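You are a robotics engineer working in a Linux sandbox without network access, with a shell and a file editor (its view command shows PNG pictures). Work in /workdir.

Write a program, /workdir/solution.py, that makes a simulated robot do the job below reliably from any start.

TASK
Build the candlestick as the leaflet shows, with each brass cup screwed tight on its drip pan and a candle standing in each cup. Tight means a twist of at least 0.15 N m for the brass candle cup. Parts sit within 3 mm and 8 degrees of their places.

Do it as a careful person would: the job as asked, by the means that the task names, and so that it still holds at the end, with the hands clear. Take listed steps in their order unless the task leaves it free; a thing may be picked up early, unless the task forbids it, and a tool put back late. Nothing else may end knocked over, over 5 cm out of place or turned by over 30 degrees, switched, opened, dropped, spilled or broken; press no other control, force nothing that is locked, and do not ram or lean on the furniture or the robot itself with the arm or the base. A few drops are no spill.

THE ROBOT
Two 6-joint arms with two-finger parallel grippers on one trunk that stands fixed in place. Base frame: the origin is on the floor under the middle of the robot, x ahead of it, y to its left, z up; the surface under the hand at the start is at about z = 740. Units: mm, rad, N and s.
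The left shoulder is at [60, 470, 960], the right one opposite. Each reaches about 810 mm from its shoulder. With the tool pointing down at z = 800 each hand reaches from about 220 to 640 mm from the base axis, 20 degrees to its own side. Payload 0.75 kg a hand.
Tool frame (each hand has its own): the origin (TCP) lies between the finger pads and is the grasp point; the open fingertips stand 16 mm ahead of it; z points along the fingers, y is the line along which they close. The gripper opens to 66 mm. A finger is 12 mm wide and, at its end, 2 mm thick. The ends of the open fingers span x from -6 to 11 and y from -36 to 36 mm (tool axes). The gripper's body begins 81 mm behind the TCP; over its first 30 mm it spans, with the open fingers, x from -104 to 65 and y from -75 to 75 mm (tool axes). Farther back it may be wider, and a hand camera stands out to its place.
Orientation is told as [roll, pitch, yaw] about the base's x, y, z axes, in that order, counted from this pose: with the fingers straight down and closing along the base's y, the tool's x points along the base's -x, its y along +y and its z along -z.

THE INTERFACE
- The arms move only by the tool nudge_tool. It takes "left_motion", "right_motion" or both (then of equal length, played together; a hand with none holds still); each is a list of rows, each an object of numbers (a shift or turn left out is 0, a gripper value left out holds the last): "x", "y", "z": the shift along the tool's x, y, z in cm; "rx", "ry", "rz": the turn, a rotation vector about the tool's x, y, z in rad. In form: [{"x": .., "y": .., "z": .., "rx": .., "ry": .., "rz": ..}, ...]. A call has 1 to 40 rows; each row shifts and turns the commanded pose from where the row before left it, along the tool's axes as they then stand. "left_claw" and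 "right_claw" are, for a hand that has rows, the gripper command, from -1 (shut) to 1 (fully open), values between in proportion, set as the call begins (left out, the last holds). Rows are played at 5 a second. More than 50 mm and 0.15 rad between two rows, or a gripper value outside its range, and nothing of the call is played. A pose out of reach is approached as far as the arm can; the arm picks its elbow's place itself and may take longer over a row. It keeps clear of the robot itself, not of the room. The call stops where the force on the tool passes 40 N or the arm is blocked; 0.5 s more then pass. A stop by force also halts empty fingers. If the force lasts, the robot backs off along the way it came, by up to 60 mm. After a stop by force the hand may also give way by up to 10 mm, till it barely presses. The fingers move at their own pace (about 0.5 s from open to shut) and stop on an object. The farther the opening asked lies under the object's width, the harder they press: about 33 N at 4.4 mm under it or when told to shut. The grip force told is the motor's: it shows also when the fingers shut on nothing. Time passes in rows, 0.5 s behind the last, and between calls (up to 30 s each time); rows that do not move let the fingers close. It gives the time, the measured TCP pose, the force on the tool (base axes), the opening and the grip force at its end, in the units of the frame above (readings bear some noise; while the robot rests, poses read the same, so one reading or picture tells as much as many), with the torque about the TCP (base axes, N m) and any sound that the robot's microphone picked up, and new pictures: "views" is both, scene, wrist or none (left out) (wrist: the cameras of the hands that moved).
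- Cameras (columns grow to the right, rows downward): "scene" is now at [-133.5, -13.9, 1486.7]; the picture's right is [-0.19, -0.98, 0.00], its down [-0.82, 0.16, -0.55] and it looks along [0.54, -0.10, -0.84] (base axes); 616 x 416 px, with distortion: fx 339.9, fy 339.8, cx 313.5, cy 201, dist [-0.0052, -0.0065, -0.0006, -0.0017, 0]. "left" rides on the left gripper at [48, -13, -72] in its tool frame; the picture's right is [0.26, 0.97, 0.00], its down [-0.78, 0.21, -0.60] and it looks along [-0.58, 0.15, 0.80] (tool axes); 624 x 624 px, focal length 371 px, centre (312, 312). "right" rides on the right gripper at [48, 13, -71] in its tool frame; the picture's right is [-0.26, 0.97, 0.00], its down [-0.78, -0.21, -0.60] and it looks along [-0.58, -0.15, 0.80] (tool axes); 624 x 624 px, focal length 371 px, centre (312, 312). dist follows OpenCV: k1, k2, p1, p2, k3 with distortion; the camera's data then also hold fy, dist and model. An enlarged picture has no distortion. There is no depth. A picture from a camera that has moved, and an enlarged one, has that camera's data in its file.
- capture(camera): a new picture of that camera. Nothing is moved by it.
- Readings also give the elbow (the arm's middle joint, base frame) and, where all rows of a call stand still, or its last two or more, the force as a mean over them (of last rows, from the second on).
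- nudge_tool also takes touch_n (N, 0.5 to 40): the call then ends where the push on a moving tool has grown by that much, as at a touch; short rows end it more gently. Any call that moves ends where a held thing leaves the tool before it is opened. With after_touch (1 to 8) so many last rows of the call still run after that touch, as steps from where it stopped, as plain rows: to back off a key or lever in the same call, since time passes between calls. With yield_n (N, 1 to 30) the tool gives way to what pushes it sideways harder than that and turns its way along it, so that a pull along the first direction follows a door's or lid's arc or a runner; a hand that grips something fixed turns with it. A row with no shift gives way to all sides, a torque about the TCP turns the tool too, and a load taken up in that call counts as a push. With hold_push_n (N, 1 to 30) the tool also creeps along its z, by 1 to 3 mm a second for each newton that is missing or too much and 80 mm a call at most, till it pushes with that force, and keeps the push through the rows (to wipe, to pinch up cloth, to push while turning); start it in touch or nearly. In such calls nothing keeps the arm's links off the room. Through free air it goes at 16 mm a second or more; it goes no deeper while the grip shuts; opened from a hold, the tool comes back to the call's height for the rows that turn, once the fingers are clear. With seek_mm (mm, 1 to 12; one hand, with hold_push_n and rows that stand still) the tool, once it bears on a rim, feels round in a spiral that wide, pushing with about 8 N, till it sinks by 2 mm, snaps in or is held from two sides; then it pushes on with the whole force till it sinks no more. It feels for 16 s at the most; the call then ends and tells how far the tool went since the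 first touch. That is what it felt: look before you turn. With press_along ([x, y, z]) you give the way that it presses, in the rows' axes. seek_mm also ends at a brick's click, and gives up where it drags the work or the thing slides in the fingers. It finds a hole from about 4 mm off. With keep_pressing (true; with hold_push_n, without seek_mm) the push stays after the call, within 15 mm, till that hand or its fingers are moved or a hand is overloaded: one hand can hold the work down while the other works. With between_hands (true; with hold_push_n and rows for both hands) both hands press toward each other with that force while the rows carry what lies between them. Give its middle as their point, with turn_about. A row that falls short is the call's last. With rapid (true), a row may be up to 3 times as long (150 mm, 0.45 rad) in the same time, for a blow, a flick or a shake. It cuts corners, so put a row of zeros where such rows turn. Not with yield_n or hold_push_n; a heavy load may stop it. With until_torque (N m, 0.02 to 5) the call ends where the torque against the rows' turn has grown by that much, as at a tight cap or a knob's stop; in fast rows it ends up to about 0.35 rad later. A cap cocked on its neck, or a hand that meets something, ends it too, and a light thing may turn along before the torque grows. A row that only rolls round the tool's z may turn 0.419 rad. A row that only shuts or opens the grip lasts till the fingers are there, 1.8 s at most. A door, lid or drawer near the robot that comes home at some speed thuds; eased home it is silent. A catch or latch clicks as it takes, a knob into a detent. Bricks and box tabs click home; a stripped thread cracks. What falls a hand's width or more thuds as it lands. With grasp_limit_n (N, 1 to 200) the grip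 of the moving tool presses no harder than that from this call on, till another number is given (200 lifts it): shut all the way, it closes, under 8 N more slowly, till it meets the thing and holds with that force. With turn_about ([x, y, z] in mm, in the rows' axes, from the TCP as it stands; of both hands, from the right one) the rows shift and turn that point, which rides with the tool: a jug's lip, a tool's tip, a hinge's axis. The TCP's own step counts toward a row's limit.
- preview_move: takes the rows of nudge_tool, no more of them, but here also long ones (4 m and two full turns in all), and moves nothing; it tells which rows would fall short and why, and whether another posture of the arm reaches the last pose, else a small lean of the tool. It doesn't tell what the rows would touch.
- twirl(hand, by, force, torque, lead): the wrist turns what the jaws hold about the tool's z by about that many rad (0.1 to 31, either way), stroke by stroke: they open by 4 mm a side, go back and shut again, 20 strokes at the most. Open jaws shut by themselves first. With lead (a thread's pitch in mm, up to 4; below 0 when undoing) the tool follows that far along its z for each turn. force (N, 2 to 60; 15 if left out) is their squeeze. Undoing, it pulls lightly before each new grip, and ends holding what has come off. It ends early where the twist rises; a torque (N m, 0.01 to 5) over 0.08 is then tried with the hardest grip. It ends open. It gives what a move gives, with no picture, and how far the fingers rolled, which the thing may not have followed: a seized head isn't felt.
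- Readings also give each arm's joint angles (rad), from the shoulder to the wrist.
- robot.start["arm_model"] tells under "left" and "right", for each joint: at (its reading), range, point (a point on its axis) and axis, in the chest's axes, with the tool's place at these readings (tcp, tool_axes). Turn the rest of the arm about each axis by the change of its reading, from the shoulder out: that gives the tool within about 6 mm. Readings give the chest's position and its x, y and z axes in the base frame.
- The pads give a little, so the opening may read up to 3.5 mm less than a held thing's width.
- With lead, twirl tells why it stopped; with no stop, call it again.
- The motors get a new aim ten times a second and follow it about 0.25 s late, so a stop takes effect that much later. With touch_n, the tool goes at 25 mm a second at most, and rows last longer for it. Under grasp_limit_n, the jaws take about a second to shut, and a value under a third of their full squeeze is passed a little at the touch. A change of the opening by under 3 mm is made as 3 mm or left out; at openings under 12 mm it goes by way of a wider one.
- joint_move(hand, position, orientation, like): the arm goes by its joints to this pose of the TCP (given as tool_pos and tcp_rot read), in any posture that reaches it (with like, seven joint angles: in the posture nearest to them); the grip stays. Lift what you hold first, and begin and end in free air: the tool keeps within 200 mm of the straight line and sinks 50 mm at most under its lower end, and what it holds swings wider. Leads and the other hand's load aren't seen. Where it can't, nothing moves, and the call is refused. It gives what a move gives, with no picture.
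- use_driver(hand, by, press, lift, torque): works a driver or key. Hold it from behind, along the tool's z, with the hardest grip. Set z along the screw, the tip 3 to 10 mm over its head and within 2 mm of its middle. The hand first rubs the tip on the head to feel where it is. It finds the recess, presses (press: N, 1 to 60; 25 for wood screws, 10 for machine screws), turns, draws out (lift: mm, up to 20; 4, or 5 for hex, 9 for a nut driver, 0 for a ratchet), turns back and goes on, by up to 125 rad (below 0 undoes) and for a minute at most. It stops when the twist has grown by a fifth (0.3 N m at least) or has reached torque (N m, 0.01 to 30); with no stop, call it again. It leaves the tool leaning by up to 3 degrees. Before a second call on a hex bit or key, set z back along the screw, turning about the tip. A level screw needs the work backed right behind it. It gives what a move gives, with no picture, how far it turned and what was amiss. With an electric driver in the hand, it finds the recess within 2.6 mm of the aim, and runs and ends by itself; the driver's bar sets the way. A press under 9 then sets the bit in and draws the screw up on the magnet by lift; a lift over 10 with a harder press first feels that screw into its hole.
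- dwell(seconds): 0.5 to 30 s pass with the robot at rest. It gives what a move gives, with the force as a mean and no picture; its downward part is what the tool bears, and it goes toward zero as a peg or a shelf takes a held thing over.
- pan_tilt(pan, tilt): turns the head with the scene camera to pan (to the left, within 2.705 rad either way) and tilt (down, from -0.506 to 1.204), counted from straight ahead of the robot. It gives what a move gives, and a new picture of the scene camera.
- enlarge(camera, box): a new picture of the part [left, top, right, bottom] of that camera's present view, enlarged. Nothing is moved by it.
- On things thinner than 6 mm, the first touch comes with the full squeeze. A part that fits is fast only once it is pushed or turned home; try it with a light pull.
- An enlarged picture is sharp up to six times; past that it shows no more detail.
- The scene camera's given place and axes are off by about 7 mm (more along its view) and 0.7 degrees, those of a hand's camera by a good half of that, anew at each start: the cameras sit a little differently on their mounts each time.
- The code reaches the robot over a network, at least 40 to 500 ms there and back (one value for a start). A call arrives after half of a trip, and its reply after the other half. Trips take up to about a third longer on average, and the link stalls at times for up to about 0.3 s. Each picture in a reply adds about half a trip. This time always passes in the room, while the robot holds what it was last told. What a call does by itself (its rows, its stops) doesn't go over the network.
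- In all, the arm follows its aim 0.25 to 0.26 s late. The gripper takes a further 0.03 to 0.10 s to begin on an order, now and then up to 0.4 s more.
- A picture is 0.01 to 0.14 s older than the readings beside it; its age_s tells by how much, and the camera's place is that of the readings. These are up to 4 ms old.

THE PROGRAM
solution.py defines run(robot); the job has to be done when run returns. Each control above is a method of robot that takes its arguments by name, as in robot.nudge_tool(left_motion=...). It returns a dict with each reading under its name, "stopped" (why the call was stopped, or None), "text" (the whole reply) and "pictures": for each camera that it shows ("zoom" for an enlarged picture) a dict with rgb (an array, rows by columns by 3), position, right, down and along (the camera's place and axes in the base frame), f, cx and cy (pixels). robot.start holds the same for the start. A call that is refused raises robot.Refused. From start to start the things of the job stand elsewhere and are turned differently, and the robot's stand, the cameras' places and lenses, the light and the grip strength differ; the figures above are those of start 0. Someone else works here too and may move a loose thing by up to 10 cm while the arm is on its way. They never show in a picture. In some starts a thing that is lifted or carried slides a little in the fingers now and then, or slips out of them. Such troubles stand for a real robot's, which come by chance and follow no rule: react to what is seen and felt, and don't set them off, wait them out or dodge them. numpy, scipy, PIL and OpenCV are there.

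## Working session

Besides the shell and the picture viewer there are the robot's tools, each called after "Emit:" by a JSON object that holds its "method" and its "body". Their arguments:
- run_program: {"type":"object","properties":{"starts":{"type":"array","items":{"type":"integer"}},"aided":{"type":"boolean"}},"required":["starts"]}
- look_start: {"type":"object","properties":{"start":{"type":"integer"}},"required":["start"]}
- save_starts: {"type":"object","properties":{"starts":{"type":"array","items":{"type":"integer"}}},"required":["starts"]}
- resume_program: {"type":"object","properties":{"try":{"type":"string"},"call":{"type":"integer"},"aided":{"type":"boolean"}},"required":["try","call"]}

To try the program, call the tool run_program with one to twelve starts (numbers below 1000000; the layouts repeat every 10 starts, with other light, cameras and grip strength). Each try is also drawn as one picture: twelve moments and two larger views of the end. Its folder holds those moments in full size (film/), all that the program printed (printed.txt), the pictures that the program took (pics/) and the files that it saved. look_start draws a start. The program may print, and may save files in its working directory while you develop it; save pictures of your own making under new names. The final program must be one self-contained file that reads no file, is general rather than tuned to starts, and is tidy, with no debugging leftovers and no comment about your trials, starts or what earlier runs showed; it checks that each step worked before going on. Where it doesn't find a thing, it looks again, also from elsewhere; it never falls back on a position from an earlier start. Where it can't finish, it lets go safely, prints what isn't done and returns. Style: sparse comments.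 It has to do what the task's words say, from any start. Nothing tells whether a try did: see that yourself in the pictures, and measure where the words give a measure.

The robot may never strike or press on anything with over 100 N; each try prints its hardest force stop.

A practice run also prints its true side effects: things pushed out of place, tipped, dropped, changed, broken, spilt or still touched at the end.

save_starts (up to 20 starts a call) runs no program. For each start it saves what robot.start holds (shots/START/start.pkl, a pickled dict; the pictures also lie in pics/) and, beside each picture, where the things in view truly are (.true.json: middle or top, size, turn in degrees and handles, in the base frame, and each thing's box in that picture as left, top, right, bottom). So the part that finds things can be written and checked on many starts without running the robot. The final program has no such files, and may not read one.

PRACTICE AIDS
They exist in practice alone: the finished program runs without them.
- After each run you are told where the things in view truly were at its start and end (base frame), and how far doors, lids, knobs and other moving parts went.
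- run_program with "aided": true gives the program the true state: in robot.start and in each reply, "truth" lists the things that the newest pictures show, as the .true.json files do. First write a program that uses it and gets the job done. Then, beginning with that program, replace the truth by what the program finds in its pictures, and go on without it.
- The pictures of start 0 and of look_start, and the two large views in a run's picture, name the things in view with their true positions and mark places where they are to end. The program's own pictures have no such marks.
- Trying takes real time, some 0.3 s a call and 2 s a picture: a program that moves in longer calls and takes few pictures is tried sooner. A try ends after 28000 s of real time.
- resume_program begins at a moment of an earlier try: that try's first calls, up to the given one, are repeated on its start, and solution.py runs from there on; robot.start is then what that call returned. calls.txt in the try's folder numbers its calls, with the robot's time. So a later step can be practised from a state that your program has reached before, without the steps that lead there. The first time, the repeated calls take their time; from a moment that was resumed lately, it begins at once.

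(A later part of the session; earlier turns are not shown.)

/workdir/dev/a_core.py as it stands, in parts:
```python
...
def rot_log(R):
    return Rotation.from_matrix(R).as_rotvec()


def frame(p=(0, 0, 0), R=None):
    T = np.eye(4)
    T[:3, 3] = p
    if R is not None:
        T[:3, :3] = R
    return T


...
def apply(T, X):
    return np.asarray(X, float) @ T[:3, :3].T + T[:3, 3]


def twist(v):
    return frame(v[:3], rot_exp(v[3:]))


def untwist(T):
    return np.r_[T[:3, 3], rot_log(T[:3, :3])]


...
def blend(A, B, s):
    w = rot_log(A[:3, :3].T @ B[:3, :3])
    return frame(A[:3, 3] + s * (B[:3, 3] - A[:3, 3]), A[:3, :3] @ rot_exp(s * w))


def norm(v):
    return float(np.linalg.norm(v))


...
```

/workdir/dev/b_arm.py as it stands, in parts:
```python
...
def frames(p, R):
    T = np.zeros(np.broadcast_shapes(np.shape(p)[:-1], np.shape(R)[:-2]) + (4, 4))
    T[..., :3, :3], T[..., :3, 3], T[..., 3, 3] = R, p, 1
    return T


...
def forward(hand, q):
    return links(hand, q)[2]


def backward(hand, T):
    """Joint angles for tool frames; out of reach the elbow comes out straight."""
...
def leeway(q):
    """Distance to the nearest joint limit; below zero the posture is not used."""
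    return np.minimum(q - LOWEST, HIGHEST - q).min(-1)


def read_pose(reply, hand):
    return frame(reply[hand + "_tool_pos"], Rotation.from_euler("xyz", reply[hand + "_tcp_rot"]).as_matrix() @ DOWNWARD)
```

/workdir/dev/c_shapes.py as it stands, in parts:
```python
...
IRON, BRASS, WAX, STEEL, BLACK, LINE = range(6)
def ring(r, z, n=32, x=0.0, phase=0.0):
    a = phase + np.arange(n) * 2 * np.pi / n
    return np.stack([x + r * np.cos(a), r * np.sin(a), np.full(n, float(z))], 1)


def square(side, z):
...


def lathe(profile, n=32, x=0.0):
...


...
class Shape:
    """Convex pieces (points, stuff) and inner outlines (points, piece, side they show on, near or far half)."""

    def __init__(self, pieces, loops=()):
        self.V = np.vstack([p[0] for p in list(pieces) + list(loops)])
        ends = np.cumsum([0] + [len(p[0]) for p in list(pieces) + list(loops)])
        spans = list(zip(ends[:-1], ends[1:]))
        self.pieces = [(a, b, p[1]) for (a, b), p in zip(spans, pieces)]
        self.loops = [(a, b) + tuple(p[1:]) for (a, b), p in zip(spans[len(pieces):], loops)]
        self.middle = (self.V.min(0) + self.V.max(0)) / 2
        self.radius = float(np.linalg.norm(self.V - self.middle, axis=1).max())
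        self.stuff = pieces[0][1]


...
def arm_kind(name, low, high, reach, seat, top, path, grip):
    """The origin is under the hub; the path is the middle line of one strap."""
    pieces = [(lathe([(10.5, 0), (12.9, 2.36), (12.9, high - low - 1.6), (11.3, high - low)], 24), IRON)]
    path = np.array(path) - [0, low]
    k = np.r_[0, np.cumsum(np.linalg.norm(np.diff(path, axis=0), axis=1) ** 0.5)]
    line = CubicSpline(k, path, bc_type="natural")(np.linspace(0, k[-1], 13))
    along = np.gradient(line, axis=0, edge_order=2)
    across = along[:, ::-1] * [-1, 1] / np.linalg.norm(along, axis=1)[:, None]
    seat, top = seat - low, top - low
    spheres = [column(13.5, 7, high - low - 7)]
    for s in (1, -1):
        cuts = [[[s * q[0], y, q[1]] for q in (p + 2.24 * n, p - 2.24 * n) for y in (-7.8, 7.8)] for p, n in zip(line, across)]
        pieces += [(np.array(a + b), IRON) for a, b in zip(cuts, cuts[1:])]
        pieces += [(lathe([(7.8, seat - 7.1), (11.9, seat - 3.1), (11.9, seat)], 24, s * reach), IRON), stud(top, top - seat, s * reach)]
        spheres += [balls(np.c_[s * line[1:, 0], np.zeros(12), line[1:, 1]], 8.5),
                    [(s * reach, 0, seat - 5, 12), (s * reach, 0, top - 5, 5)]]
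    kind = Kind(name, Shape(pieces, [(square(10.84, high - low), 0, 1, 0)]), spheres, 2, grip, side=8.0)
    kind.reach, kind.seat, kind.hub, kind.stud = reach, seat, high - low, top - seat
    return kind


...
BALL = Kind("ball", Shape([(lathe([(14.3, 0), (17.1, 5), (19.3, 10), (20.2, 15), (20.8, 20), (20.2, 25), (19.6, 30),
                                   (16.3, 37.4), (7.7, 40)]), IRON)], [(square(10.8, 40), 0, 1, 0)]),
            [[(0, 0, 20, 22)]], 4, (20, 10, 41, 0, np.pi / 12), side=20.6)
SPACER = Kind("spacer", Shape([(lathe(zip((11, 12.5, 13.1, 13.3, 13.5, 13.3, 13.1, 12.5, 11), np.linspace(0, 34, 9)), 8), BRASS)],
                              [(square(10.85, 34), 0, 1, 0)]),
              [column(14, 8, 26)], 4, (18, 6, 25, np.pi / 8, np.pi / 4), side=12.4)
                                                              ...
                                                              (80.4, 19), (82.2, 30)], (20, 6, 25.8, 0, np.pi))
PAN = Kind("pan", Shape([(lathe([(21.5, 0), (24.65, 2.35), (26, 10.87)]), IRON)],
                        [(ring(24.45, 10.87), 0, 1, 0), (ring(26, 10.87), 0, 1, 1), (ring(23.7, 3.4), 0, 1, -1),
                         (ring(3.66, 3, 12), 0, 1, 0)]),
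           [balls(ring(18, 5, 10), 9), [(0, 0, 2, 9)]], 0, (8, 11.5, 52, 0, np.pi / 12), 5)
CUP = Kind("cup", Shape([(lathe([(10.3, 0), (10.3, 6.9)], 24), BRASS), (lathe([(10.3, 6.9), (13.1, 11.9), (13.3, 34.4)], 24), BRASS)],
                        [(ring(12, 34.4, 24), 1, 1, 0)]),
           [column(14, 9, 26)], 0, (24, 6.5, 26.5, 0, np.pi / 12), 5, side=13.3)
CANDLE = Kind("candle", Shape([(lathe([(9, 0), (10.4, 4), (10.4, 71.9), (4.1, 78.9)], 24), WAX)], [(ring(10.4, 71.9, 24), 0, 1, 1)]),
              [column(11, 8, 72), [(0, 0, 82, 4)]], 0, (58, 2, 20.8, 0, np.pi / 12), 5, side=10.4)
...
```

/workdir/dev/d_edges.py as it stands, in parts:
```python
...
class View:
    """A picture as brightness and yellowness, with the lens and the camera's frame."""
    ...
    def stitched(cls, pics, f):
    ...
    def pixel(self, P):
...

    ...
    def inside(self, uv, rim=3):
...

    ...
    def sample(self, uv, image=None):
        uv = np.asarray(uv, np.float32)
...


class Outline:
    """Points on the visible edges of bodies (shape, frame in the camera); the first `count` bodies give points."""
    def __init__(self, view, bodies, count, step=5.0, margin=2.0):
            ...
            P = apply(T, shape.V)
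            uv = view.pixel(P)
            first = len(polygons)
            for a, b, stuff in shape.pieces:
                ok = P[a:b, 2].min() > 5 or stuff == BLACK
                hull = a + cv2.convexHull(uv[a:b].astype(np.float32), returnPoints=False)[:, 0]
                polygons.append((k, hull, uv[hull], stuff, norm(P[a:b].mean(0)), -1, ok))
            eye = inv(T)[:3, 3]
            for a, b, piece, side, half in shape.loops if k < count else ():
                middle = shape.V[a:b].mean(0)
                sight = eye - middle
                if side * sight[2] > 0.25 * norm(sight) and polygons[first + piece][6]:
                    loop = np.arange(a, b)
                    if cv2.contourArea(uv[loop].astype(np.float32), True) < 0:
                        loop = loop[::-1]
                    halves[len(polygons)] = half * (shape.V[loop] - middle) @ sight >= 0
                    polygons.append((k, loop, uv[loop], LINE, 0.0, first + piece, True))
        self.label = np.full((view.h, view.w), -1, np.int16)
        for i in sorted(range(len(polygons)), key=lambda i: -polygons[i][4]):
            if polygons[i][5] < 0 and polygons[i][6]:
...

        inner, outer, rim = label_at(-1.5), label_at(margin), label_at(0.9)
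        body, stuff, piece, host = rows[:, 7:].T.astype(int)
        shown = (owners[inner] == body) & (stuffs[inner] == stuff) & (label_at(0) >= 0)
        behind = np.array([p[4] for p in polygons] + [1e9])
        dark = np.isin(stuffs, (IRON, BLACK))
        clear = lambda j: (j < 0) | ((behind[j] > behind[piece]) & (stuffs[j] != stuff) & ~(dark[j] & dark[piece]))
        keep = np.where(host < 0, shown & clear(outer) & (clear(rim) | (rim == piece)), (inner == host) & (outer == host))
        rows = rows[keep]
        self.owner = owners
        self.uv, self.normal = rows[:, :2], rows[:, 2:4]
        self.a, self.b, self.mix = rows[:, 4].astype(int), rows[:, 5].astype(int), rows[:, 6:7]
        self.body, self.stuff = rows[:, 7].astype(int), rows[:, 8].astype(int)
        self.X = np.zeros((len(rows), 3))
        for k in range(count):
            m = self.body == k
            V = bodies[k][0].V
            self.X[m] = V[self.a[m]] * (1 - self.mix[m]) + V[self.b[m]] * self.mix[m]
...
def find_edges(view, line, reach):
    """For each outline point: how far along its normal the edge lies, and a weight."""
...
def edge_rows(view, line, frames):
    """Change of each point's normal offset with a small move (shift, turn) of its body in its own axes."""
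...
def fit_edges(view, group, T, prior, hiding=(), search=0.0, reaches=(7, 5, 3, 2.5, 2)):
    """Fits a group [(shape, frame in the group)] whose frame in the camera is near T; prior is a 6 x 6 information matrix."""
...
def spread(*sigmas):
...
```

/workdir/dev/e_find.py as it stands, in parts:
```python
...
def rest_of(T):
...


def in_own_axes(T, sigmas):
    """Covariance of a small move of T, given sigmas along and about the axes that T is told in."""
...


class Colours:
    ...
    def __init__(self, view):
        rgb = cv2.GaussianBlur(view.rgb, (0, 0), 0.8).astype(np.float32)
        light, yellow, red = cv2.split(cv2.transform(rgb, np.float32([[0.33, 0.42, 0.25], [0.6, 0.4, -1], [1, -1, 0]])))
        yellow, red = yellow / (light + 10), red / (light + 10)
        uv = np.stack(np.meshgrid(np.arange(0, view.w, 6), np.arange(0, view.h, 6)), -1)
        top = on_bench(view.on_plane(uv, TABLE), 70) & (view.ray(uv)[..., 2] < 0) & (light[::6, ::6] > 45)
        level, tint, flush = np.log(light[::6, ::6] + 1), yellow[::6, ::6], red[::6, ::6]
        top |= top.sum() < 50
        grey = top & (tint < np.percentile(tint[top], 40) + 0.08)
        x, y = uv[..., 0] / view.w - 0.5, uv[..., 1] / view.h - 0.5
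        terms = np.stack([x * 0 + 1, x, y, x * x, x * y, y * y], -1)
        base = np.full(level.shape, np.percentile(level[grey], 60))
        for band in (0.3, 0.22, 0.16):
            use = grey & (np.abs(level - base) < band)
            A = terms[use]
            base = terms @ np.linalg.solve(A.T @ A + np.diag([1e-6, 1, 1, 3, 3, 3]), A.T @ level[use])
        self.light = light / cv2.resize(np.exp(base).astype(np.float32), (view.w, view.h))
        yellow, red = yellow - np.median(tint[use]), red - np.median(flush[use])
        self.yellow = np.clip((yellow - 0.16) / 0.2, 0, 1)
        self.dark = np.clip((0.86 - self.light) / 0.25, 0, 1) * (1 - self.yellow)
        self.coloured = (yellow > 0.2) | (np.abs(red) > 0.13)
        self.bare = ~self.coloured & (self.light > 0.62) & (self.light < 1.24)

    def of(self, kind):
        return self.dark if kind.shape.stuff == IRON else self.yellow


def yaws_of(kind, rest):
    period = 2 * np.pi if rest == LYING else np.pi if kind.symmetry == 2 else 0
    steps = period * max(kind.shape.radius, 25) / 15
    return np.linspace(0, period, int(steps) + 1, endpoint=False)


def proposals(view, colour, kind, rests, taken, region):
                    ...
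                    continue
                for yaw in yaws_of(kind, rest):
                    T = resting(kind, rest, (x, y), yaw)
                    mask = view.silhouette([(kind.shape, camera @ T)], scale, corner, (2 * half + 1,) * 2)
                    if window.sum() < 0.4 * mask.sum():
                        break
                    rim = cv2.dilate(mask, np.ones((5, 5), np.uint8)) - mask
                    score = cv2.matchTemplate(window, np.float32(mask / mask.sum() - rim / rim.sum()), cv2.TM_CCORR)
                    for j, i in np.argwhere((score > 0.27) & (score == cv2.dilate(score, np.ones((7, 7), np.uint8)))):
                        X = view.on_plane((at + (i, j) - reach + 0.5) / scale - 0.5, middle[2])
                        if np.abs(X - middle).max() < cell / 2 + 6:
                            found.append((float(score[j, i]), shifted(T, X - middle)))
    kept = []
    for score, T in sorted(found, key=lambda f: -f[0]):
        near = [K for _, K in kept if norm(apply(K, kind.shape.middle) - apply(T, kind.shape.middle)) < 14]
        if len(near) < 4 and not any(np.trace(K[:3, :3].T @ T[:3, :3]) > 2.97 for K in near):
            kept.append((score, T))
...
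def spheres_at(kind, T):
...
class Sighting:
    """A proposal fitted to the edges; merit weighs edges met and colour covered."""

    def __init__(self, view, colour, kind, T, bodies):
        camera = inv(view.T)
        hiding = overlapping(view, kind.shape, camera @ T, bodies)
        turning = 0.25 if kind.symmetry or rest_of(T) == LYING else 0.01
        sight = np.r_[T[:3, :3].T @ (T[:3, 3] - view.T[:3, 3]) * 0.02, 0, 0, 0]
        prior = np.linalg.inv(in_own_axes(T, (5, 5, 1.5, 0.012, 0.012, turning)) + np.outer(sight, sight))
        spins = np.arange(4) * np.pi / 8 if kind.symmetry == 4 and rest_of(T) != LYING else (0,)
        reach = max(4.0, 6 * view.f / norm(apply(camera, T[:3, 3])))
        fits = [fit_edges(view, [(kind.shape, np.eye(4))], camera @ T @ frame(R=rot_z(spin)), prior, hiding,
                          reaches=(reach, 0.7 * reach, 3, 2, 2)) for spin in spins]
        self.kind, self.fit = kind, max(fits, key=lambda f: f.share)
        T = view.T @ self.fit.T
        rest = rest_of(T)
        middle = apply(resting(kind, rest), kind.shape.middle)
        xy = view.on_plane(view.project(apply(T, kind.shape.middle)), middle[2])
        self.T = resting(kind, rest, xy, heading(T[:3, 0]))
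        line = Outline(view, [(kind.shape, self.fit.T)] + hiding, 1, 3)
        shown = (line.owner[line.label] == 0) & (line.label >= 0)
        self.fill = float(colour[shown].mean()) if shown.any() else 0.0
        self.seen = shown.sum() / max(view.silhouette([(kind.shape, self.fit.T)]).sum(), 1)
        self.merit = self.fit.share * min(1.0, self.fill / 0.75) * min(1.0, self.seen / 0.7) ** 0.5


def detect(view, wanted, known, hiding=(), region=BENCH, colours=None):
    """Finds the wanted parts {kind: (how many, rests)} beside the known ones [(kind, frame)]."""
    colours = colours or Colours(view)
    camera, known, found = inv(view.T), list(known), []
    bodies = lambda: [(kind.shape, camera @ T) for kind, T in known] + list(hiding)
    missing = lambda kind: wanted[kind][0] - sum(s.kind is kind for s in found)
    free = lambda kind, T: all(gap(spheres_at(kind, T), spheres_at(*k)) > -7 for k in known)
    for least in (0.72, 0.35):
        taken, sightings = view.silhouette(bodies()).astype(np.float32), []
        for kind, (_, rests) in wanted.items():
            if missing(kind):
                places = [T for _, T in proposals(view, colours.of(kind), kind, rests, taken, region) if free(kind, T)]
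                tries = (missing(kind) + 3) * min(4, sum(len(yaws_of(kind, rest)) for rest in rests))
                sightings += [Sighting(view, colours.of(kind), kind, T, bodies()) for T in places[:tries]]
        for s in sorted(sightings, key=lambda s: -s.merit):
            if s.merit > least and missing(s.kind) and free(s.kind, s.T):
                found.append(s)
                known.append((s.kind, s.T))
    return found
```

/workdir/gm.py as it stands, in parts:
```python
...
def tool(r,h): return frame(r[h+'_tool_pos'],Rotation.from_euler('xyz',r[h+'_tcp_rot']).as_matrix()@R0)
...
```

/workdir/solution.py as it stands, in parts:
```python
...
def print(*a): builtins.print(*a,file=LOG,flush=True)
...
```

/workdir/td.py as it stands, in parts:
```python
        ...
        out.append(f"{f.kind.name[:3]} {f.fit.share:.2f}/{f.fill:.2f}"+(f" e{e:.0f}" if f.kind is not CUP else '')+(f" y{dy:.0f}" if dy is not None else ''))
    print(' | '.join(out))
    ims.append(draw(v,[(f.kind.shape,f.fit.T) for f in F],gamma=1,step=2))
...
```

View /workdir/m.png

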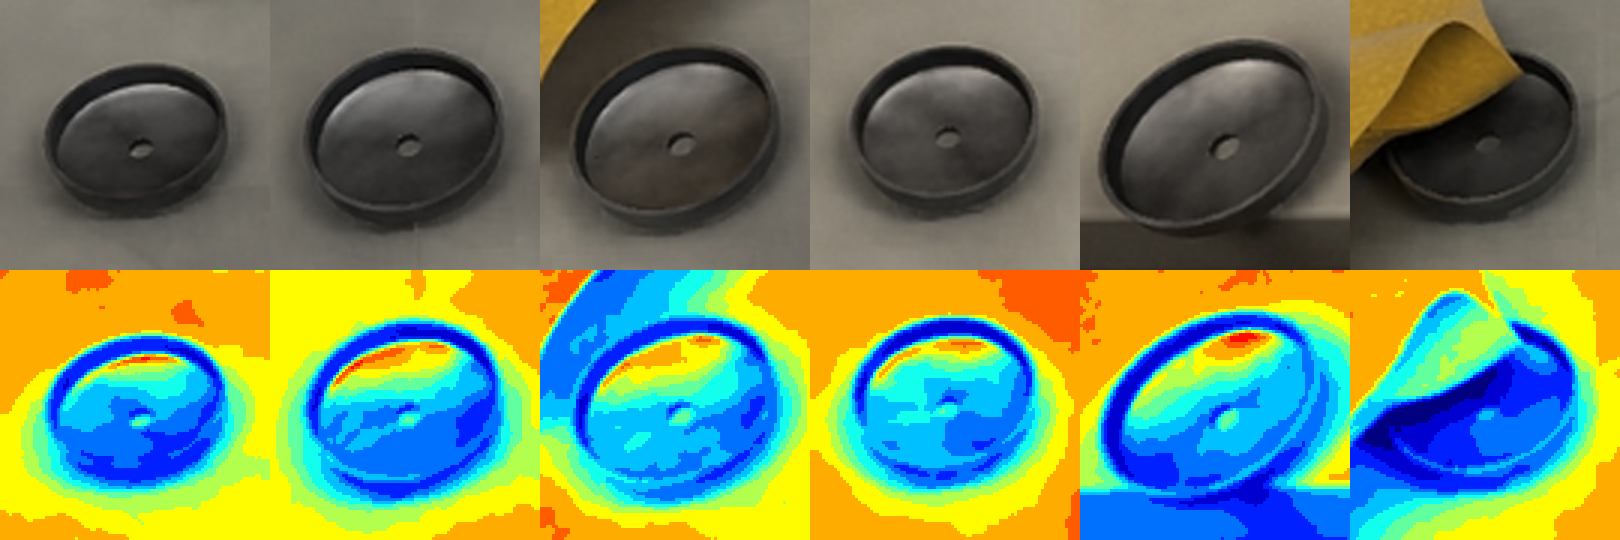

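```bash
cd /workdir && python3 - <<'E'
s=open('dev/d_edges.py').read()
s=s.replace("for a, b, piece, side, half in shape.loops if k < count else ():","for a, b, piece, side, half, finest in shape.loops if k < count else ():")
s=s.replace("if side * sight[2] > 0.25 * norm(sight) and polygons[first + piece][6]:","if side * sight[2] > 0.25 * norm(sight) and polygons[first + piece][6] and view.f > finest * norm(sight):")
open('dev/d_edges.py','w').write(s)
s=open('dev/c_shapes.py').read()
s=s.replace('''"""Convex pieces (points, stuff) and inner outlines (points, piece, side they show on, near or far half)."""''','''"""Convex pieces (points, stuff) and inner outlines (points, piece, side they show on, near or far half, pixels per mm needed)."""''')
s=s.replace("high - low), 0, 1, 0)]","high - low), 0, 1, 0, 0)]").replace("40), 0, 1, 0)]","40), 0, 1, 0, 0)]").replace("34), 0, 1, 0)]","34), 0, 1, 0, 0)]")
s=s.replace("(ring(24.45, 10.87), 0, 1, 0), (ring(26, 10.87), 0, 1, 1), (ring(23.7, 3.4), 0, 1, -1),","(ring(24.45, 10.87), 0, 1, 0, 2), (ring(26, 10.87), 0, 1, 1, 2), (ring(23.7, 3.4), 0, 1, -1, 0),")
s=s.replace("(ring(3.66, 3, 12), 0, 1, 0)","(ring(3.66, 3, 12), 0, 1, 0, 0)").replace("24), 1, 1, 0)]","24), 1, 1, 0, 0)]").replace("24), 0, 1, 1)]","24), 0, 1, 1, 0)]")
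open('dev/c_shapes.py','w').write(s)
s=open('dev/e_find.py').read()
s=s.replace("self.dark = np.clip((0.86 - self.light) / 0.25, 0, 1) * (1 - self.yellow)","self.dark = np.clip((0.72 - self.light) / 0.25, 0, 1) * (1 - self.yellow)")
s=s.replace('''        return self.dark if kind.shape.stuff == IRON else self.yellow
''','''        return self.filled if kind is PAN else self.dark if kind.shape.stuff == IRON else self.yellow
''')
s=s.replace('''        self.coloured =''','''        size = int(22 * view.f / max(view.T[2, 3] - TABLE, 150) * -view.T[2, 2]) // 2 * 2 + 1
        self.filled = cv2.morphologyEx(self.dark, cv2.MORPH_CLOSE, np.ones((size, size), np.uint8))
        self.coloured =''')
s=s.replace("tries = (missing(kind) + 3) * min","tries = (missing(kind) + 7) * min")
s=s.replace('''                          reaches=(reach, 0.7 * reach, 3, 2, 2)) for spin in spins]''','''                          1.4 * reach if kind is PAN else 0, (reach, 0.7 * reach, 3, 2, 2)) for spin in spins]''')
open('dev/e_find.py','w').write(s)
s=open('td.py').read()
s=s.replace("print(' | '.join(out))","print(' | '.join(o for o,f in zip(out,F) if f.merit<0.85 or f.kind.symmetry==4))")
open('td.py','w').write(s)
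E
python3 td.py 8 3 1 0 2 4 5 6 7 9
```

```text
8 20 7.9
spa 0.97/0.93 e12 y-1 | foo 0.96/0.76 e9 y-1 | bal 0.93/0.94 e13 y-4 | cup 0.83/0.96 | pan 0.77/0.98 e9 | pan 0.75/0.99 e10 | pan 0.73/0.99 e9 | pan 0.61/0.98 e10 | pan 0.44/0.88 e273
3 20 7.4
spa 1.00/0.93 e6 y2 | bal 0.97/0.94 e7 y3 | foo 0.96/0.80 e2 y-1 | pan 0.70/0.98 e4 | pan 0.68/0.98 e3 | pan 0.68/1.00 e4 | pan 0.67/0.98 e2 | pan 0.60/0.98 e1
1 20 7.7
spa 1.00/0.93 e6 y-2 | foo 0.99/0.88 e12 y-7 | bal 0.99/0.94 e8 y-1 | can 0.79/0.94 e7 | pan 0.76/0.99 e12 | pan 0.76/0.98 e13 | pan 0.64/0.99 e14 | pan 0.59/0.99 e20 | pan 0.57/1.00 e13
0 20 7.6
bal 0.97/0.95 e36 y3 | spa 0.95/0.93 e36 y1 | foo 0.93/0.84 e36 y12 | pan 0.78/0.99 e34 | pan 0.69/0.99 e41 | pan 0.66/0.98 e46 | pan 0.66/0.99 e39 | pan 0.59/1.00 e32
2 20 9.8
bal 1.00/0.91 e4 y-0 | spa 0.97/0.93 e5 y-0 | foo 0.94/0.78 e3 y3 | pan 0.76/0.98 e7 | pan 0.75/0.98 e6 | pan 0.73/0.98 e7 | pan 0.70/0.98 e7 | pan 0.67/0.98 e6 | sho 0.45/0.74 e8 y-3
4 20 8.4
bal 1.00/0.90 e8 y-3 | spa 0.99/0.91 e10 y1 | foo 0.96/0.75 e9 y-7 | pan 0.76/0.99 e8 | pan 0.74/0.97 e9 | pan 0.72/0.98 e6 | pan 0.71/0.98 e8
5 20 8.9
spa 0.98/0.90 e23 y-1 | bal 0.95/0.94 e19 y-3 | foo 0.95/0.84 e19 y1 | pan 0.79/0.98 e17 | pan 0.71/0.97 e15 | pan 0.64/0.98 e18 | pan 0.62/0.98 e18 | pan 0.60/0.98 e20
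6 20 9.6
bal 1.00/0.90 e17 y-1 | foo 0.96/0.81 e18 y3 | spa 0.95/0.94 e16 y-0 | pan 0.71/0.98 e17 | pan 0.64/0.98 e21 | pan 0.64/0.98 e19 | pan 0.61/0.98 e22 | pan 0.59/0.98 e22
7 20 9.0
spa 1.00/0.92 e31 y1 | bal 0.97/0.95 e32 y6 | foo 0.96/0.90 e28 y3 | cup 0.81/0.92 | pan 0.71/0.98 e26 | pan 0.71/0.99 e24 | pan 0.66/0.99 e27 | pan 0.66/0.98 e28 | pan 0.64/0.99 e28
9 20 9.8
bal 0.96/0.94 e34 y7 | spa 0.95/0.91 e34 y2 | foo 0.94/0.76 e30 y-1 | pan 0.77/0.98 e27 | pan 0.72/0.99 e26 | pan 0.65/0.98 e30 | pan 0.65/0.98 e29 | pan 0.56/0.99 e23
```

```bash
cd /workdir && cat > tp.py <<'E'
for f in('a_core','b_arm','c_shapes','d_edges','e_find','dbg'): exec(open(f'/workdir/dev/{f}.py').read())
def zoomdraw(v,bodies,k=4,half=45,count=1):
    c=v.pixel(apply(bodies[0][1],bodies[0][0].middle)).astype(int); x0,y0=np.clip(c-half,0,[v.w-2*half,v.h-2*half])
    img=cv2.resize((255*(v.rgb[y0:y0+2*half,x0:x0+2*half]/255.)**0.7).astype(np.uint8),None,fx=k,fy=k,interpolation=cv2.INTER_CUBIC)
    line=Outline(v,bodies,count,2.5); off,w=find_edges(v,line,2)
    for p,n,o,ww in zip(line.uv,line.normal,off,w):
        q=((p-[x0,y0]+.5)*k-.5); cv2.circle(img,tuple((q*16).astype(int)),20,(0,255,0) if abs(o)<1 and ww>0.3 else (255,0,0) if ww>0.3 else (0,0,255),-1,cv2.LINE_AA,4)
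    return img
if __name__=='__main__':
  rows=[]
  for s in(9,):
    d=pickle.load(open(f'runs/006_start{s}/survey.pkl','rb'))
    v=View.stitched(d['tiles'][1:],1100)
    for f in detect(v,{PAN:(5,(UPRIGHT,))},[])[:4]: rows.append(zoomdraw(v,[(PAN.shape,f.fit.T)]))
  cv2.imwrite('m.png',np.hstack(rows)[...,::-1])
E
python3 tp.py
```

```text
(no output)
```

View /workdir/m.png

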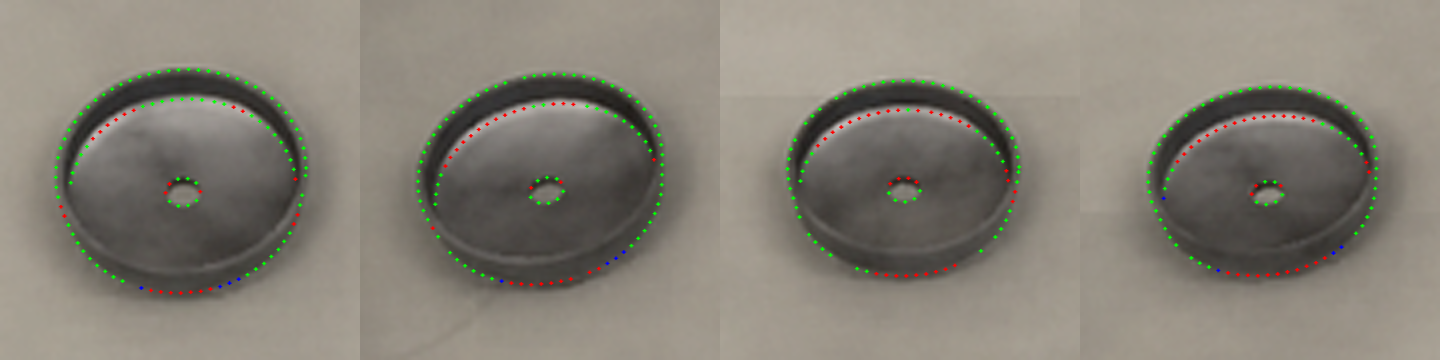

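```bash
cd /workdir && cat > fd.py <<'E'
for f in('a_core','b_arm','c_shapes','d_edges','e_find','dbg'): exec(open(f'/workdir/dev/{f}.py').read())
exec(open('tp.py').read().split('\n',1)[1].split("if __name__")[0])
def fitdims(build,c,obs,prior,its=5,sig=1.0):
    keys=list(c); c=dict(c); c0=dict(c)
    for it in range(its):
        S=build(c); dV=[(build({**c,k:c[k]+.01}).V-S.V)/.01 for k in keys]
        A=np.eye(len(keys))/sig**2; b=-A@np.array([c[k]-c0[k] for k in keys]); sh=[]
        for o in obs:
            v,T,hid=o; f=fit_edges(v,[(S,np.eye(4))],T,prior,hid,reaches=(4,3,2) if it==0 else (2.5,2))
            sh.append(f.share)
            if f.share<0.5: continue
            o[1]=T=f.T; line=Outline(v,[(S,T)]+hid,1,3); off,w=find_edges(v,line,2.5); J=edge_rows(v,line,[T])
            D=np.stack([((d[line.a]*(1-line.mix)+d[line.b]*line.mix)*J[:,:3]).sum(1) for d in dV],1)
            w=w/(1+(off/1.2)**2)**2/0.6**2/max(1,len(off)/40); JJ=np.c_[J,D]; H=(JJ.T*w)@JJ; g=(JJ.T*w)@off
            K=H[6:,:6]@np.linalg.inv(H[:6,:6]+prior); A+=H[6:,6:]-K@H[:6,6:]; b+=g[6:]-K@g[:6]
        d=np.linalg.solve(A,b)
        for k,x in zip(keys,d): c[k]+=x
        print(it,np.round(np.median(sh),2),{k:round(float(x),2) for k,x in c.items()})
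    print(np.sqrt(np.diag(np.linalg.inv(A)))); return c
if __name__=='__main__':
    _,G=pickle.load(open('G3.pkl','rb')); obs=[]
    for g in G:
        for k,F in g['W']:
            if k=='pan':
                for v in g['views'][:1] if g['tag'][0]!='scene' else g['views']:
                    T=g['T']@F; 
                    if T[2,3]>60 and v.inside(v.pixel(T[:3,3]),26*v.f/T[2,3]) and v.f/T[2,3]>0.9: obs.append([v,T,list(g['hid'])])
    print(len(obs),np.percentile([o[0].f/o[1][2,3] for o in obs],[0,50,75,90,100]))
    def build(c): return Shape([(lathe([(c['r0'],0),(c['r1'],c['z1']),(26,c['h'])]),IRON)],[(ring(c['ri'],c['h']),0,1,0,2),(ring(26,c['h']),0,1,1,2),(ring(c['rf'],c['zf']),0,1,-1,0),(ring(c['rh'],c['zh'],12),0,1,0,0)])
    c=fitdims(build,dict(r0=21.5,r1=24.65,z1=2.35,h=10.87,ri=24.45,rf=23.9,zf=4.2,rh=3.66,zh=3),obs,spread(3,3,3,.005,.005,.005),sig=2)
    obs.sort(key=lambda o:-o[0].f/o[1][2,3]); S=build(c)
    cv2.imwrite('m.png',np.hstack([cv2.resize(zoomdraw(o[0],[(S,o[1])]+o[2],3,int(32*o[0].f/o[1][2,3])),(400,400),interpolation=cv2.INTER_AREA) for o in obs[:4]])[...,::-1])
E
python3 fd.py
```

```text
307 [0.9  1.25 1.36 1.46 1.83]
0 0.8 {'r0': 24.89, 'r1': 25.03, 'z1': 0.75, 'h': 9.52, 'ri': 24.45, 'rf': 23.91, 'zf': 3.4, 'rh': 3.7, 'zh': 1.67}
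1 0.87 {'r0': 25.04, 'r1': 25.21, 'z1': 1.38, 'h': 9.31, 'ri': 24.45, 'rf': 23.95, 'zf': 3.28, 'rh': 3.74, 'zh': 1.49}
2 0.88 {'r0': 25.09, 'r1': 25.32, 'z1': 2.01, 'h': 9.29, 'ri': 24.45, 'rf': 23.98, 'zf': 3.25, 'rh': 3.77, 'zh': 1.46}
3 0.87 {'r0': 25.1, 'r1': 25.29, 'z1': 1.64, 'h': 9.32, 'ri': 24.45, 'rf': 24.0, 'zf': 3.26, 'rh': 3.78, 'zh': 1.48}
4 0.87 {'r0': 25.11, 'r1': 25.3, 'z1': 1.7, 'h': 9.36, 'ri': 24.45, 'rf': 24.01, 'zf': 3.28, 'rh': 3.78, 'zh': 1.49}
[0.03 0.19 1.87 0.06 2.   0.02 0.07 0.02 0.07]
```

View /workdir/m.png

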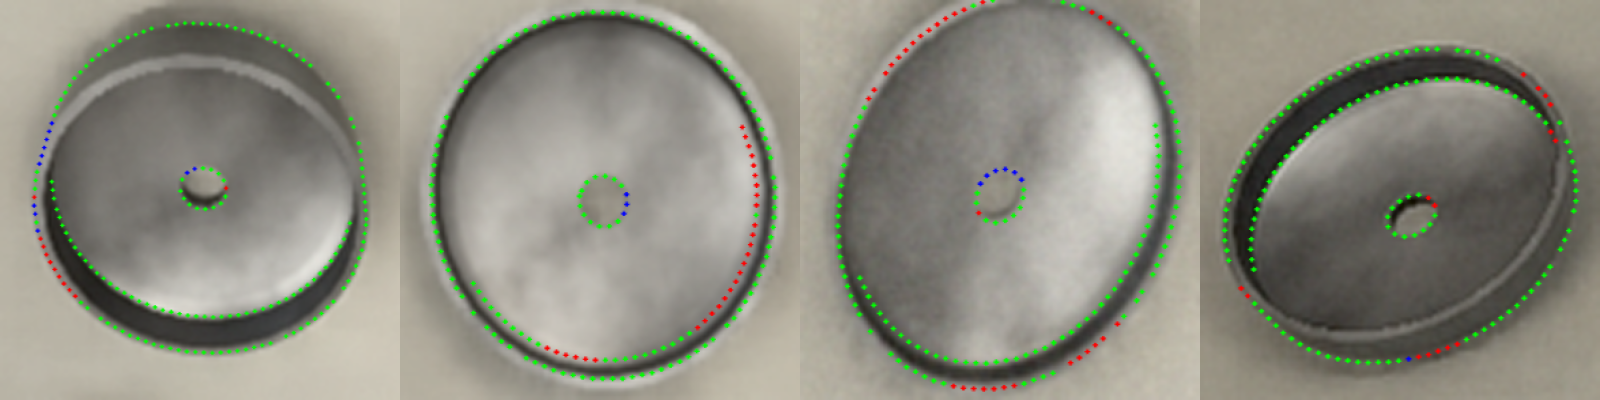

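```bash
cd /workdir && python3 - <<'E'
s=open('dev/c_shapes.py').read()
s=s.replace("[(21.5, 0), (24.65, 2.35), (26, 10.87)]","[(14, 0), (25, 1.6), (26, 10.87)]").replace("ring(23.7, 3.4)","ring(24, 4.7)").replace("ring(3.66, 3, 12)","ring(3.7, 3, 12)")
open('dev/c_shapes.py','w').write(s)
s=open('dev/d_edges.py').read()
s=s.replace('''        rows = rows[keep]
''','''        if bodies[0][0].stuff == IRON and len(rows):
            light, yellow = view.sample(rows[:, :2] - 2 * rows[:, 2:4]).T
            keep &= yellow < 0.55 * (light + 10)
        rows = rows[keep]
''')
open('dev/d_edges.py','w').write(s)
s=open('dev/e_find.py').read()
s=s.replace("max(kind.shape.radius, 25) / 15","max(kind.shape.radius, 22) / 11")
s=s.replace('''    def __init__(self, view, colour, kind, T, bodies):''','''    def __init__(self, view, colours, kind, T, bodies):''')
s=s.replace('''        self.fill = float(colour[shown].mean())''','''        if kind.shape.stuff == IRON:
            shown &= colours.yellow < 0.9
        self.fill = float(colours.of(kind)[shown].mean())''')
s=s.replace("Sighting(view, colours.of(kind), kind, T, bodies())","Sighting(view, colours, kind, T, bodies())")
s=s.replace("(score > 0.27)","(score > 0.2)").replace("(0.72, 0.35)","(0.72, 0.5)")
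s=s.replace("1.4 * reach if kind is PAN else 0,","1.4 * reach if kind.shape.stuff == IRON else 0,")
s=s.replace("self.fill / 0.75","self.fill / 0.7")
open('dev/e_find.py','w').write(s)
s=open('td.py').read()
s=s.replace("f.merit<0.85 or f.kind.symmetry==4","f.merit<0.8")
open('td.py','w').write(s)
E
python3 td.py 8 3 1 0 2 4 5 6 7 9
```

```text
8 20 13.2
cup 0.78/0.96 | pan 0.74/0.99 e10 | pan 0.61/0.99 e10
3 20 12.8
pan 0.80/1.00 e4
1 20 12.6
pan 0.79/0.99 e20 | can 0.79/0.94 e7
0 20 11.6
pan 0.72/1.00 e33
2 20 12.1

4 20 13.1
pan 0.79/0.99 e6
5 20 11.8
pan 0.79/0.98 e18 | pan 0.78/0.98 e15
6 20 11.9
pan 0.80/0.99 e21 | pan 0.78/0.98 e22
7 20 12.2

9 20 13.5
pan 0.80/1.00 e23
```

```bash
cd /workdir
grep -ih "short\|command" runs/*/log.txt runs/*/printed.txt 2>/dev/null | cut -c1-300 | sort | uniq -c | sort -rn | head -8
cat > dev/f_belief.py <<'E'

# ---------------------------------------------------------------- one Kalman filter over hands, cameras and parts

def adjoint(T):
    A = np.kron(np.eye(2), T[:3, :3])
    A[:3, 3:] = np.cross(T[:3, 3], T[:3, :3].T).T
    return A


def variances(*sigmas):
    return np.diag(np.square(sigmas))


class Belief:
    def __init__(self):
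        self.P, self.nodes = np.zeros((0, 0)), []

    def add(self, node, size):
        self.nodes.append(node)
        self.P = np.pad(self.P, (0, size))
        return slice(len(self.P) - size, len(self.P))

    def between(self, viewer, node):
        """Frame of the node in the viewer's, its Jacobian and its covariance."""
        T = inv(viewer.T) @ node.T
        A = node.jacobian() - adjoint(inv(T)) @ viewer.jacobian()
        return T, A, A @ self.P @ A.T

    def fuse(self, viewer, node, fit, noise, gate=np.inf):
        T, A, S = self.between(viewer, node)
        gain = np.linalg.inv(np.eye(6) + fit.H @ (S + noise))
        pull = gain @ (fit.H @ untwist(inv(T) @ fit.T) + fit.v)
        if pull @ (S + noise) @ pull > gate:
            return False
        PA = self.P @ A.T
        for n in self.nodes:
            n.correct(PA[n.at] @ pull)
        self.P -= PA @ gain @ fit.H @ PA.T
        self.P = (self.P + self.P.T) / 2
        return True


class Node:
    """A frame told in its parent's, or in the base frame."""

    def __init__(self, belief, parent, local, cov):
        self.belief, self.at = belief, belief.add(self, 6)
        self.put(parent, local, cov)

    def put(self, parent, local, cov):
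        self.parent, self.local = parent, local
        self.belief.P[self.at] = self.belief.P[:, self.at] = 0
        self.loosen(cov)

    def loosen(self, cov):
        self.belief.P[self.at, self.at] += cov

    def forget(self, keep, cov):
        """Lets an error that wanders with the posture decay towards zero."""
        self.local = twist(keep * untwist(self.local))
        self.belief.P[self.at] *= keep
        self.belief.P[:, self.at] *= keep
        self.loosen((1 - keep ** 2) * cov)

    def correct(self, d):
        self.local = self.local @ twist(d)

    @property
    def T(self):
        return self.local if self.parent is None else self.parent.T @ self.local

    def jacobian(self):
        J = np.zeros((6, len(self.belief.P))) if self.parent is None else adjoint(inv(self.local)) @ self.parent.jacobian()
        J[:, self.at] += np.eye(6)
        return J


class Linkage:
    """An arm whose joints' zeros and whose shoulder lie a little off."""

    def __init__(self, belief, hand):
        self.belief, self.hand, self.at = belief, hand, belief.add(self, 9)
        self.q, self.bias = np.zeros(6), np.zeros(9)
        belief.P[self.at, self.at] = variances(0.02, 0.006, 0.008, 0.05, 0.03, 0.05, 4, 4, 3)

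    def correct(self, d):
        self.bias = self.bias + d

    def pose(self, q):
        T = forward(self.hand, q + self.bias[:6])
        T[..., :3, 3] += self.bias[6:]
        return T

    def solve(self, T):
        return backward(self.hand, frames(T[..., :3, 3] - self.bias[6:], T[..., :3, :3])) - self.bias[:6]

    @property
    def T(self):
        return self.pose(self.q)

    def jacobian(self):
        J, T = np.zeros((6, len(self.belief.P))), self.T
        D = inv(T) @ self.pose(self.q + 1e-6 * np.eye(6))
        J[:, self.at] = np.c_[np.c_[D[:, :3, 3], D[:, 2, 1], D[:, 0, 2], D[:, 1, 0]].T / 1e-6, np.r_[T[:3, :3].T, np.zeros((3, 3))]]
        return J


class Part(Node):
    """A part: on the table (no parent), in a hand, or on the candlestick."""

    def __init__(self, belief, kind):
        super().__init__(belief, None, np.eye(4), np.zeros((6, 6)))
        self.kind, self.known, self.mounted, self.turn_known = kind, False, False, False

    def lay(self, T, shift, turn):
        self.put(None, T, in_own_axes(T, (shift, shift, 0.15, 0.003, 0.003, turn if self.kind.symmetry or rest_of(T) == LYING else 0.003)))
        self.known, self.mounted = True, False

    @property
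    def spheres(self):
        return spheres_at(self.kind, self.T)

    @property
    def middle(self):
        return apply(self.T, self.kind.shape.middle)


def model_noise(view, shape, T):
    """What a fit may be off by, because the shape is known only so well."""
    sight = T[:3, :3].T @ apply(T, shape.middle)
    error = 0.1 + 0.3 * norm(sight) / view.f
    depth = np.r_[sight * error / shape.radius, 0, 0, 0]
    return variances(*[error] * 3, *[1.5 * error / shape.radius] * 3) + np.outer(depth, depth)
E
cat > dev/g_hand.py <<'E'

# ---------------------------------------------------------------- moving a hand

class Trouble(Exception):
    """A step did not go as planned."""


SLACK = variances(0.3, 0.3, 0.3, 0.0012, 0.0012, 0.0012)


class Hand:
    """Plays joint paths as rows, with the joints' friction fed forward."""

    def __init__(self, robot, belief, name):
        self.robot, self.name, self.held = robot, name, None
        self.linkage = Linkage(belief, name)
        self.flange = Node(belief, self.linkage, frame((2.7, 0, 0)), variances(1.5, 1.5, 1.5, 0.005, 0.005, 0.005))
        self.tool = Node(belief, self.flange, np.eye(4), SLACK)
        self.command = read_pose(robot.start, name)
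        mount = inv(self.command @ self.flange.local) @ View.of(robot.start["pictures"][name]).T
        self.camera = Node(belief, self.tool, mount, variances(5, 5, 7, 0.006, 0.006, 0.006))
        self.side, self.trim, self.opening = np.zeros(6, int), np.zeros((2, 6)), 66.0
        self.read(robot.start)

    def read(self, reply):
        self.reply, self.width = reply, reply[self.name + "_gripper_width"]
        q = backward(self.name, read_pose(reply, self.name))
        self.tool.forget(np.exp(-norm(q - self.q) / 0.6), SLACK)
        self.linkage.q = q

    @property
    def q(self):
        return self.linkage.q

    @property
    def T(self):
        return self.tool.T

    def pose(self, q):
        return self.linkage.pose(q) @ self.flange.local @ self.tool.local

    def solve(self, T):
        return self.linkage.solve(T @ inv(self.flange.local @ self.tool.local))

    def lead(self, q, side):
        """How far the command has to lead each joint while it goes up (side 1) or down (side 0)."""
        reach = UPPER * np.cos(q[1]) + FORE * np.cos(q[1] + q[2])
        leads = np.array([[-2.3, -3 - 0.085 * reach, -13.5, -2.5, -4, -3], [2.3, 1.5, 1.5, 2.5, 1, 3]]) / 1000
        return (leads + self.trim)[side, np.arange(6)]

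    def timed(self, path, pace):
        """The joint path cut into rows, eased at both ends."""
        path = np.vstack([self.q] + list(path))
        dense = np.vstack([np.linspace(a, b, int(np.abs(b - a).max() / 0.05) + 2) for a, b in zip(path, path[1:])])
        T = forward(self.name, dense)
        turn = np.linalg.norm(np.diff(T[:, :3, :3], axis=0), axis=(1, 2)) / np.sqrt(2)
        effort = np.maximum(np.linalg.norm(np.diff(T[:, :3, 3], axis=0), axis=1) / 42, turn / 0.135)
        total = np.r_[0, np.cumsum(np.maximum(effort, np.abs(np.diff(dense, axis=0)).max(1) / 0.17) + 1e-9)] / pace
        steps = np.ones(int(total[-1] + 0.8) + 1)
        steps[0] *= 0.6
        steps[-1] *= 0.3
        at = np.cumsum(steps) * total[-1] / steps.sum()
        return np.stack([np.interp(at, total, dense[:, j]) for j in range(6)], 1)

    def rows_to(self, T):
        move = untwist(inv(self.command) @ T)
        count, rows, start = int(max(norm(move[:3]) / 49, norm(move[3:]) / 0.148)) + 1, [], self.command
        for k in range(1, count + 1):
            following = blend(start, T, k / count)
            d = untwist(inv(self.command) @ following) * [0.1, 0.1, 0.1, 1, 1, 1]
            rows.append(dict(zip(("x", "y", "z", "rx", "ry", "rz"), map(float, d))))
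            self.command = following
        return rows

    def play(self, rows, opening=None, look=False, **options):
        self.opening = self.opening if opening is None else float(np.clip(opening, 0, 66))
        for first in range(0, len(rows), 40):
            views = {"views": "wrist"} if look and first + 40 >= len(rows) else {}
            self.read(self.robot.nudge_tool(**{self.name + "_motion": rows[first:first + 40],
                                               self.name + "_claw": self.opening / 33 - 1}, **views, **options))
            if self.reply["stopped"]:
                self.command = read_pose(self.reply, self.name)
                break
        return self.reply["stopped"]

    def follow(self, path, pace=1.0, opening=None, look=False, free=True):
        """Goes through the joint path; in free air, what is missed at its end trims the leads."""
        u, last, moved, rows = backward(self.name, self.command), self.q, np.zeros(6, bool), []
        for q in self.timed(path, pace):
            going = np.abs(q - last) > 4e-4
            self.side, last = np.where(going, q > last, self.side), np.where(going, q, last)
            moved |= going
            rows += self.rows_to(forward(self.name, np.where(moved, q + self.lead(q, self.side), u)))
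        stopped = self.play(rows + [{"z": 0.0}] * (2 if look else 1), opening, look)
        miss = q - self.q
        if stopped:
            raise Trouble("the %s hand was stopped: %s" % (self.name, stopped))
        if free:
            self.trim[self.side, np.arange(6)] += moved * np.clip(miss - 0.5 * np.clip(miss, -0.002, 0.002), -0.03, 0.03)

    def line(self, A, B):
        """Joint path of a straight move of the tool."""
        count = int(max(norm(B[:3, 3] - A[:3, 3]) / 12, norm(rot_log(A[:3, :3].T @ B[:3, :3])) / 0.08)) + 1
        return self.solve(np.array([blend(A, B, k / count) for k in range(1, count + 1)]))

    def go(self, T, pace=0.5, **options):
        path = self.line(self.T, T)
        if leeway(path).min() < -0.12:
            raise Trouble("a move is beyond the %s hand's reach" % self.name)
        self.follow(path, pace, **options)

    def grip(self, opening, look=False):
        self.play([{"z": 0.0}] * 3, opening, look)
        return self.width

    def centre(self, point, target, within=0.3):
        """Brings a point of the tool over the target with the joints that stick least."""
        for _ in range(5):
            miss = (target - apply(self.T, point))[:2]
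            if norm(miss) < within:
                break
            J = ((self.pose(self.q + 1e-5 * np.eye(6)) - self.T) @ np.r_[point, 1])[:, :2].T / 1e-5
            J = J * [0.3, 0, 0, 1, 1, 0]
            step = J.T @ np.linalg.solve(J @ J.T + 100 * np.eye(2), miss) * [0.3, 0, 0, 1, 1, 0]
            self.follow([self.q + np.clip(step, -0.02, 0.02)])
        return norm((target - apply(self.T, point))[:2])

    def resync(self):
        """Makes the commanded pose known again, in free air."""
        q = self.q + self.lead(self.q, self.side)
        T = forward(self.name, q)
        self.read(self.robot.joint_move(hand=self.name, position=T[:3, 3].tolist(), like=list(self.reply[self.name + "_joint angles"]),
                                        orientation=Rotation.from_matrix(T[:3, :3] @ DOWNWARD).as_euler("xyz").tolist()))
        self.command = T
E
```

```text
      1 go [556. -28. 960.] t85.0 p[543.2, -41.8, 851.3] r[0.0, -0.613, 0.726] F[-1.2, -0.4, 1.7] T[-0.21, 0.11, -0.03] w13.7 g33.3 stopped in row 8 (right hand): the arm was blocked; the commanded pose is now the measured one
      1 go [ 400. -130.  960.] t92.6 p[462.3, -98.1, 851.0] r[-0.007, -0.519, 0.726] F[-13.2, -12.8, 2.4] T[0.02, -0.21, 0.01] w13.2 g32.5 stopped in row 13 (right hand): the force on the tool passed its limit at 40 N (the readings are from after the stop); the commanded pose is now the measured one
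      1 [{'name': 'candlestick foot', 'centre': [556.0, -28.0, 819.0], 'size': [128.0, 128.0, 158.0], 'yaw': -9.0, 'tilt': 0, 'foot_top_z': [740.0, 897.0]}, {'name': 'iron ball', 'centre': [675.0, -402.0, 760.0], 'size': [41.0, 41.0, 40.0], 'yaw': 21.0, 'tilt': 0, 'foot_top_z': [740.0, 780.0]}, {'name': 'lo
      1     look('left','shub',C('short',(0,0),(0,0,10)),40,[0.9],200)
```

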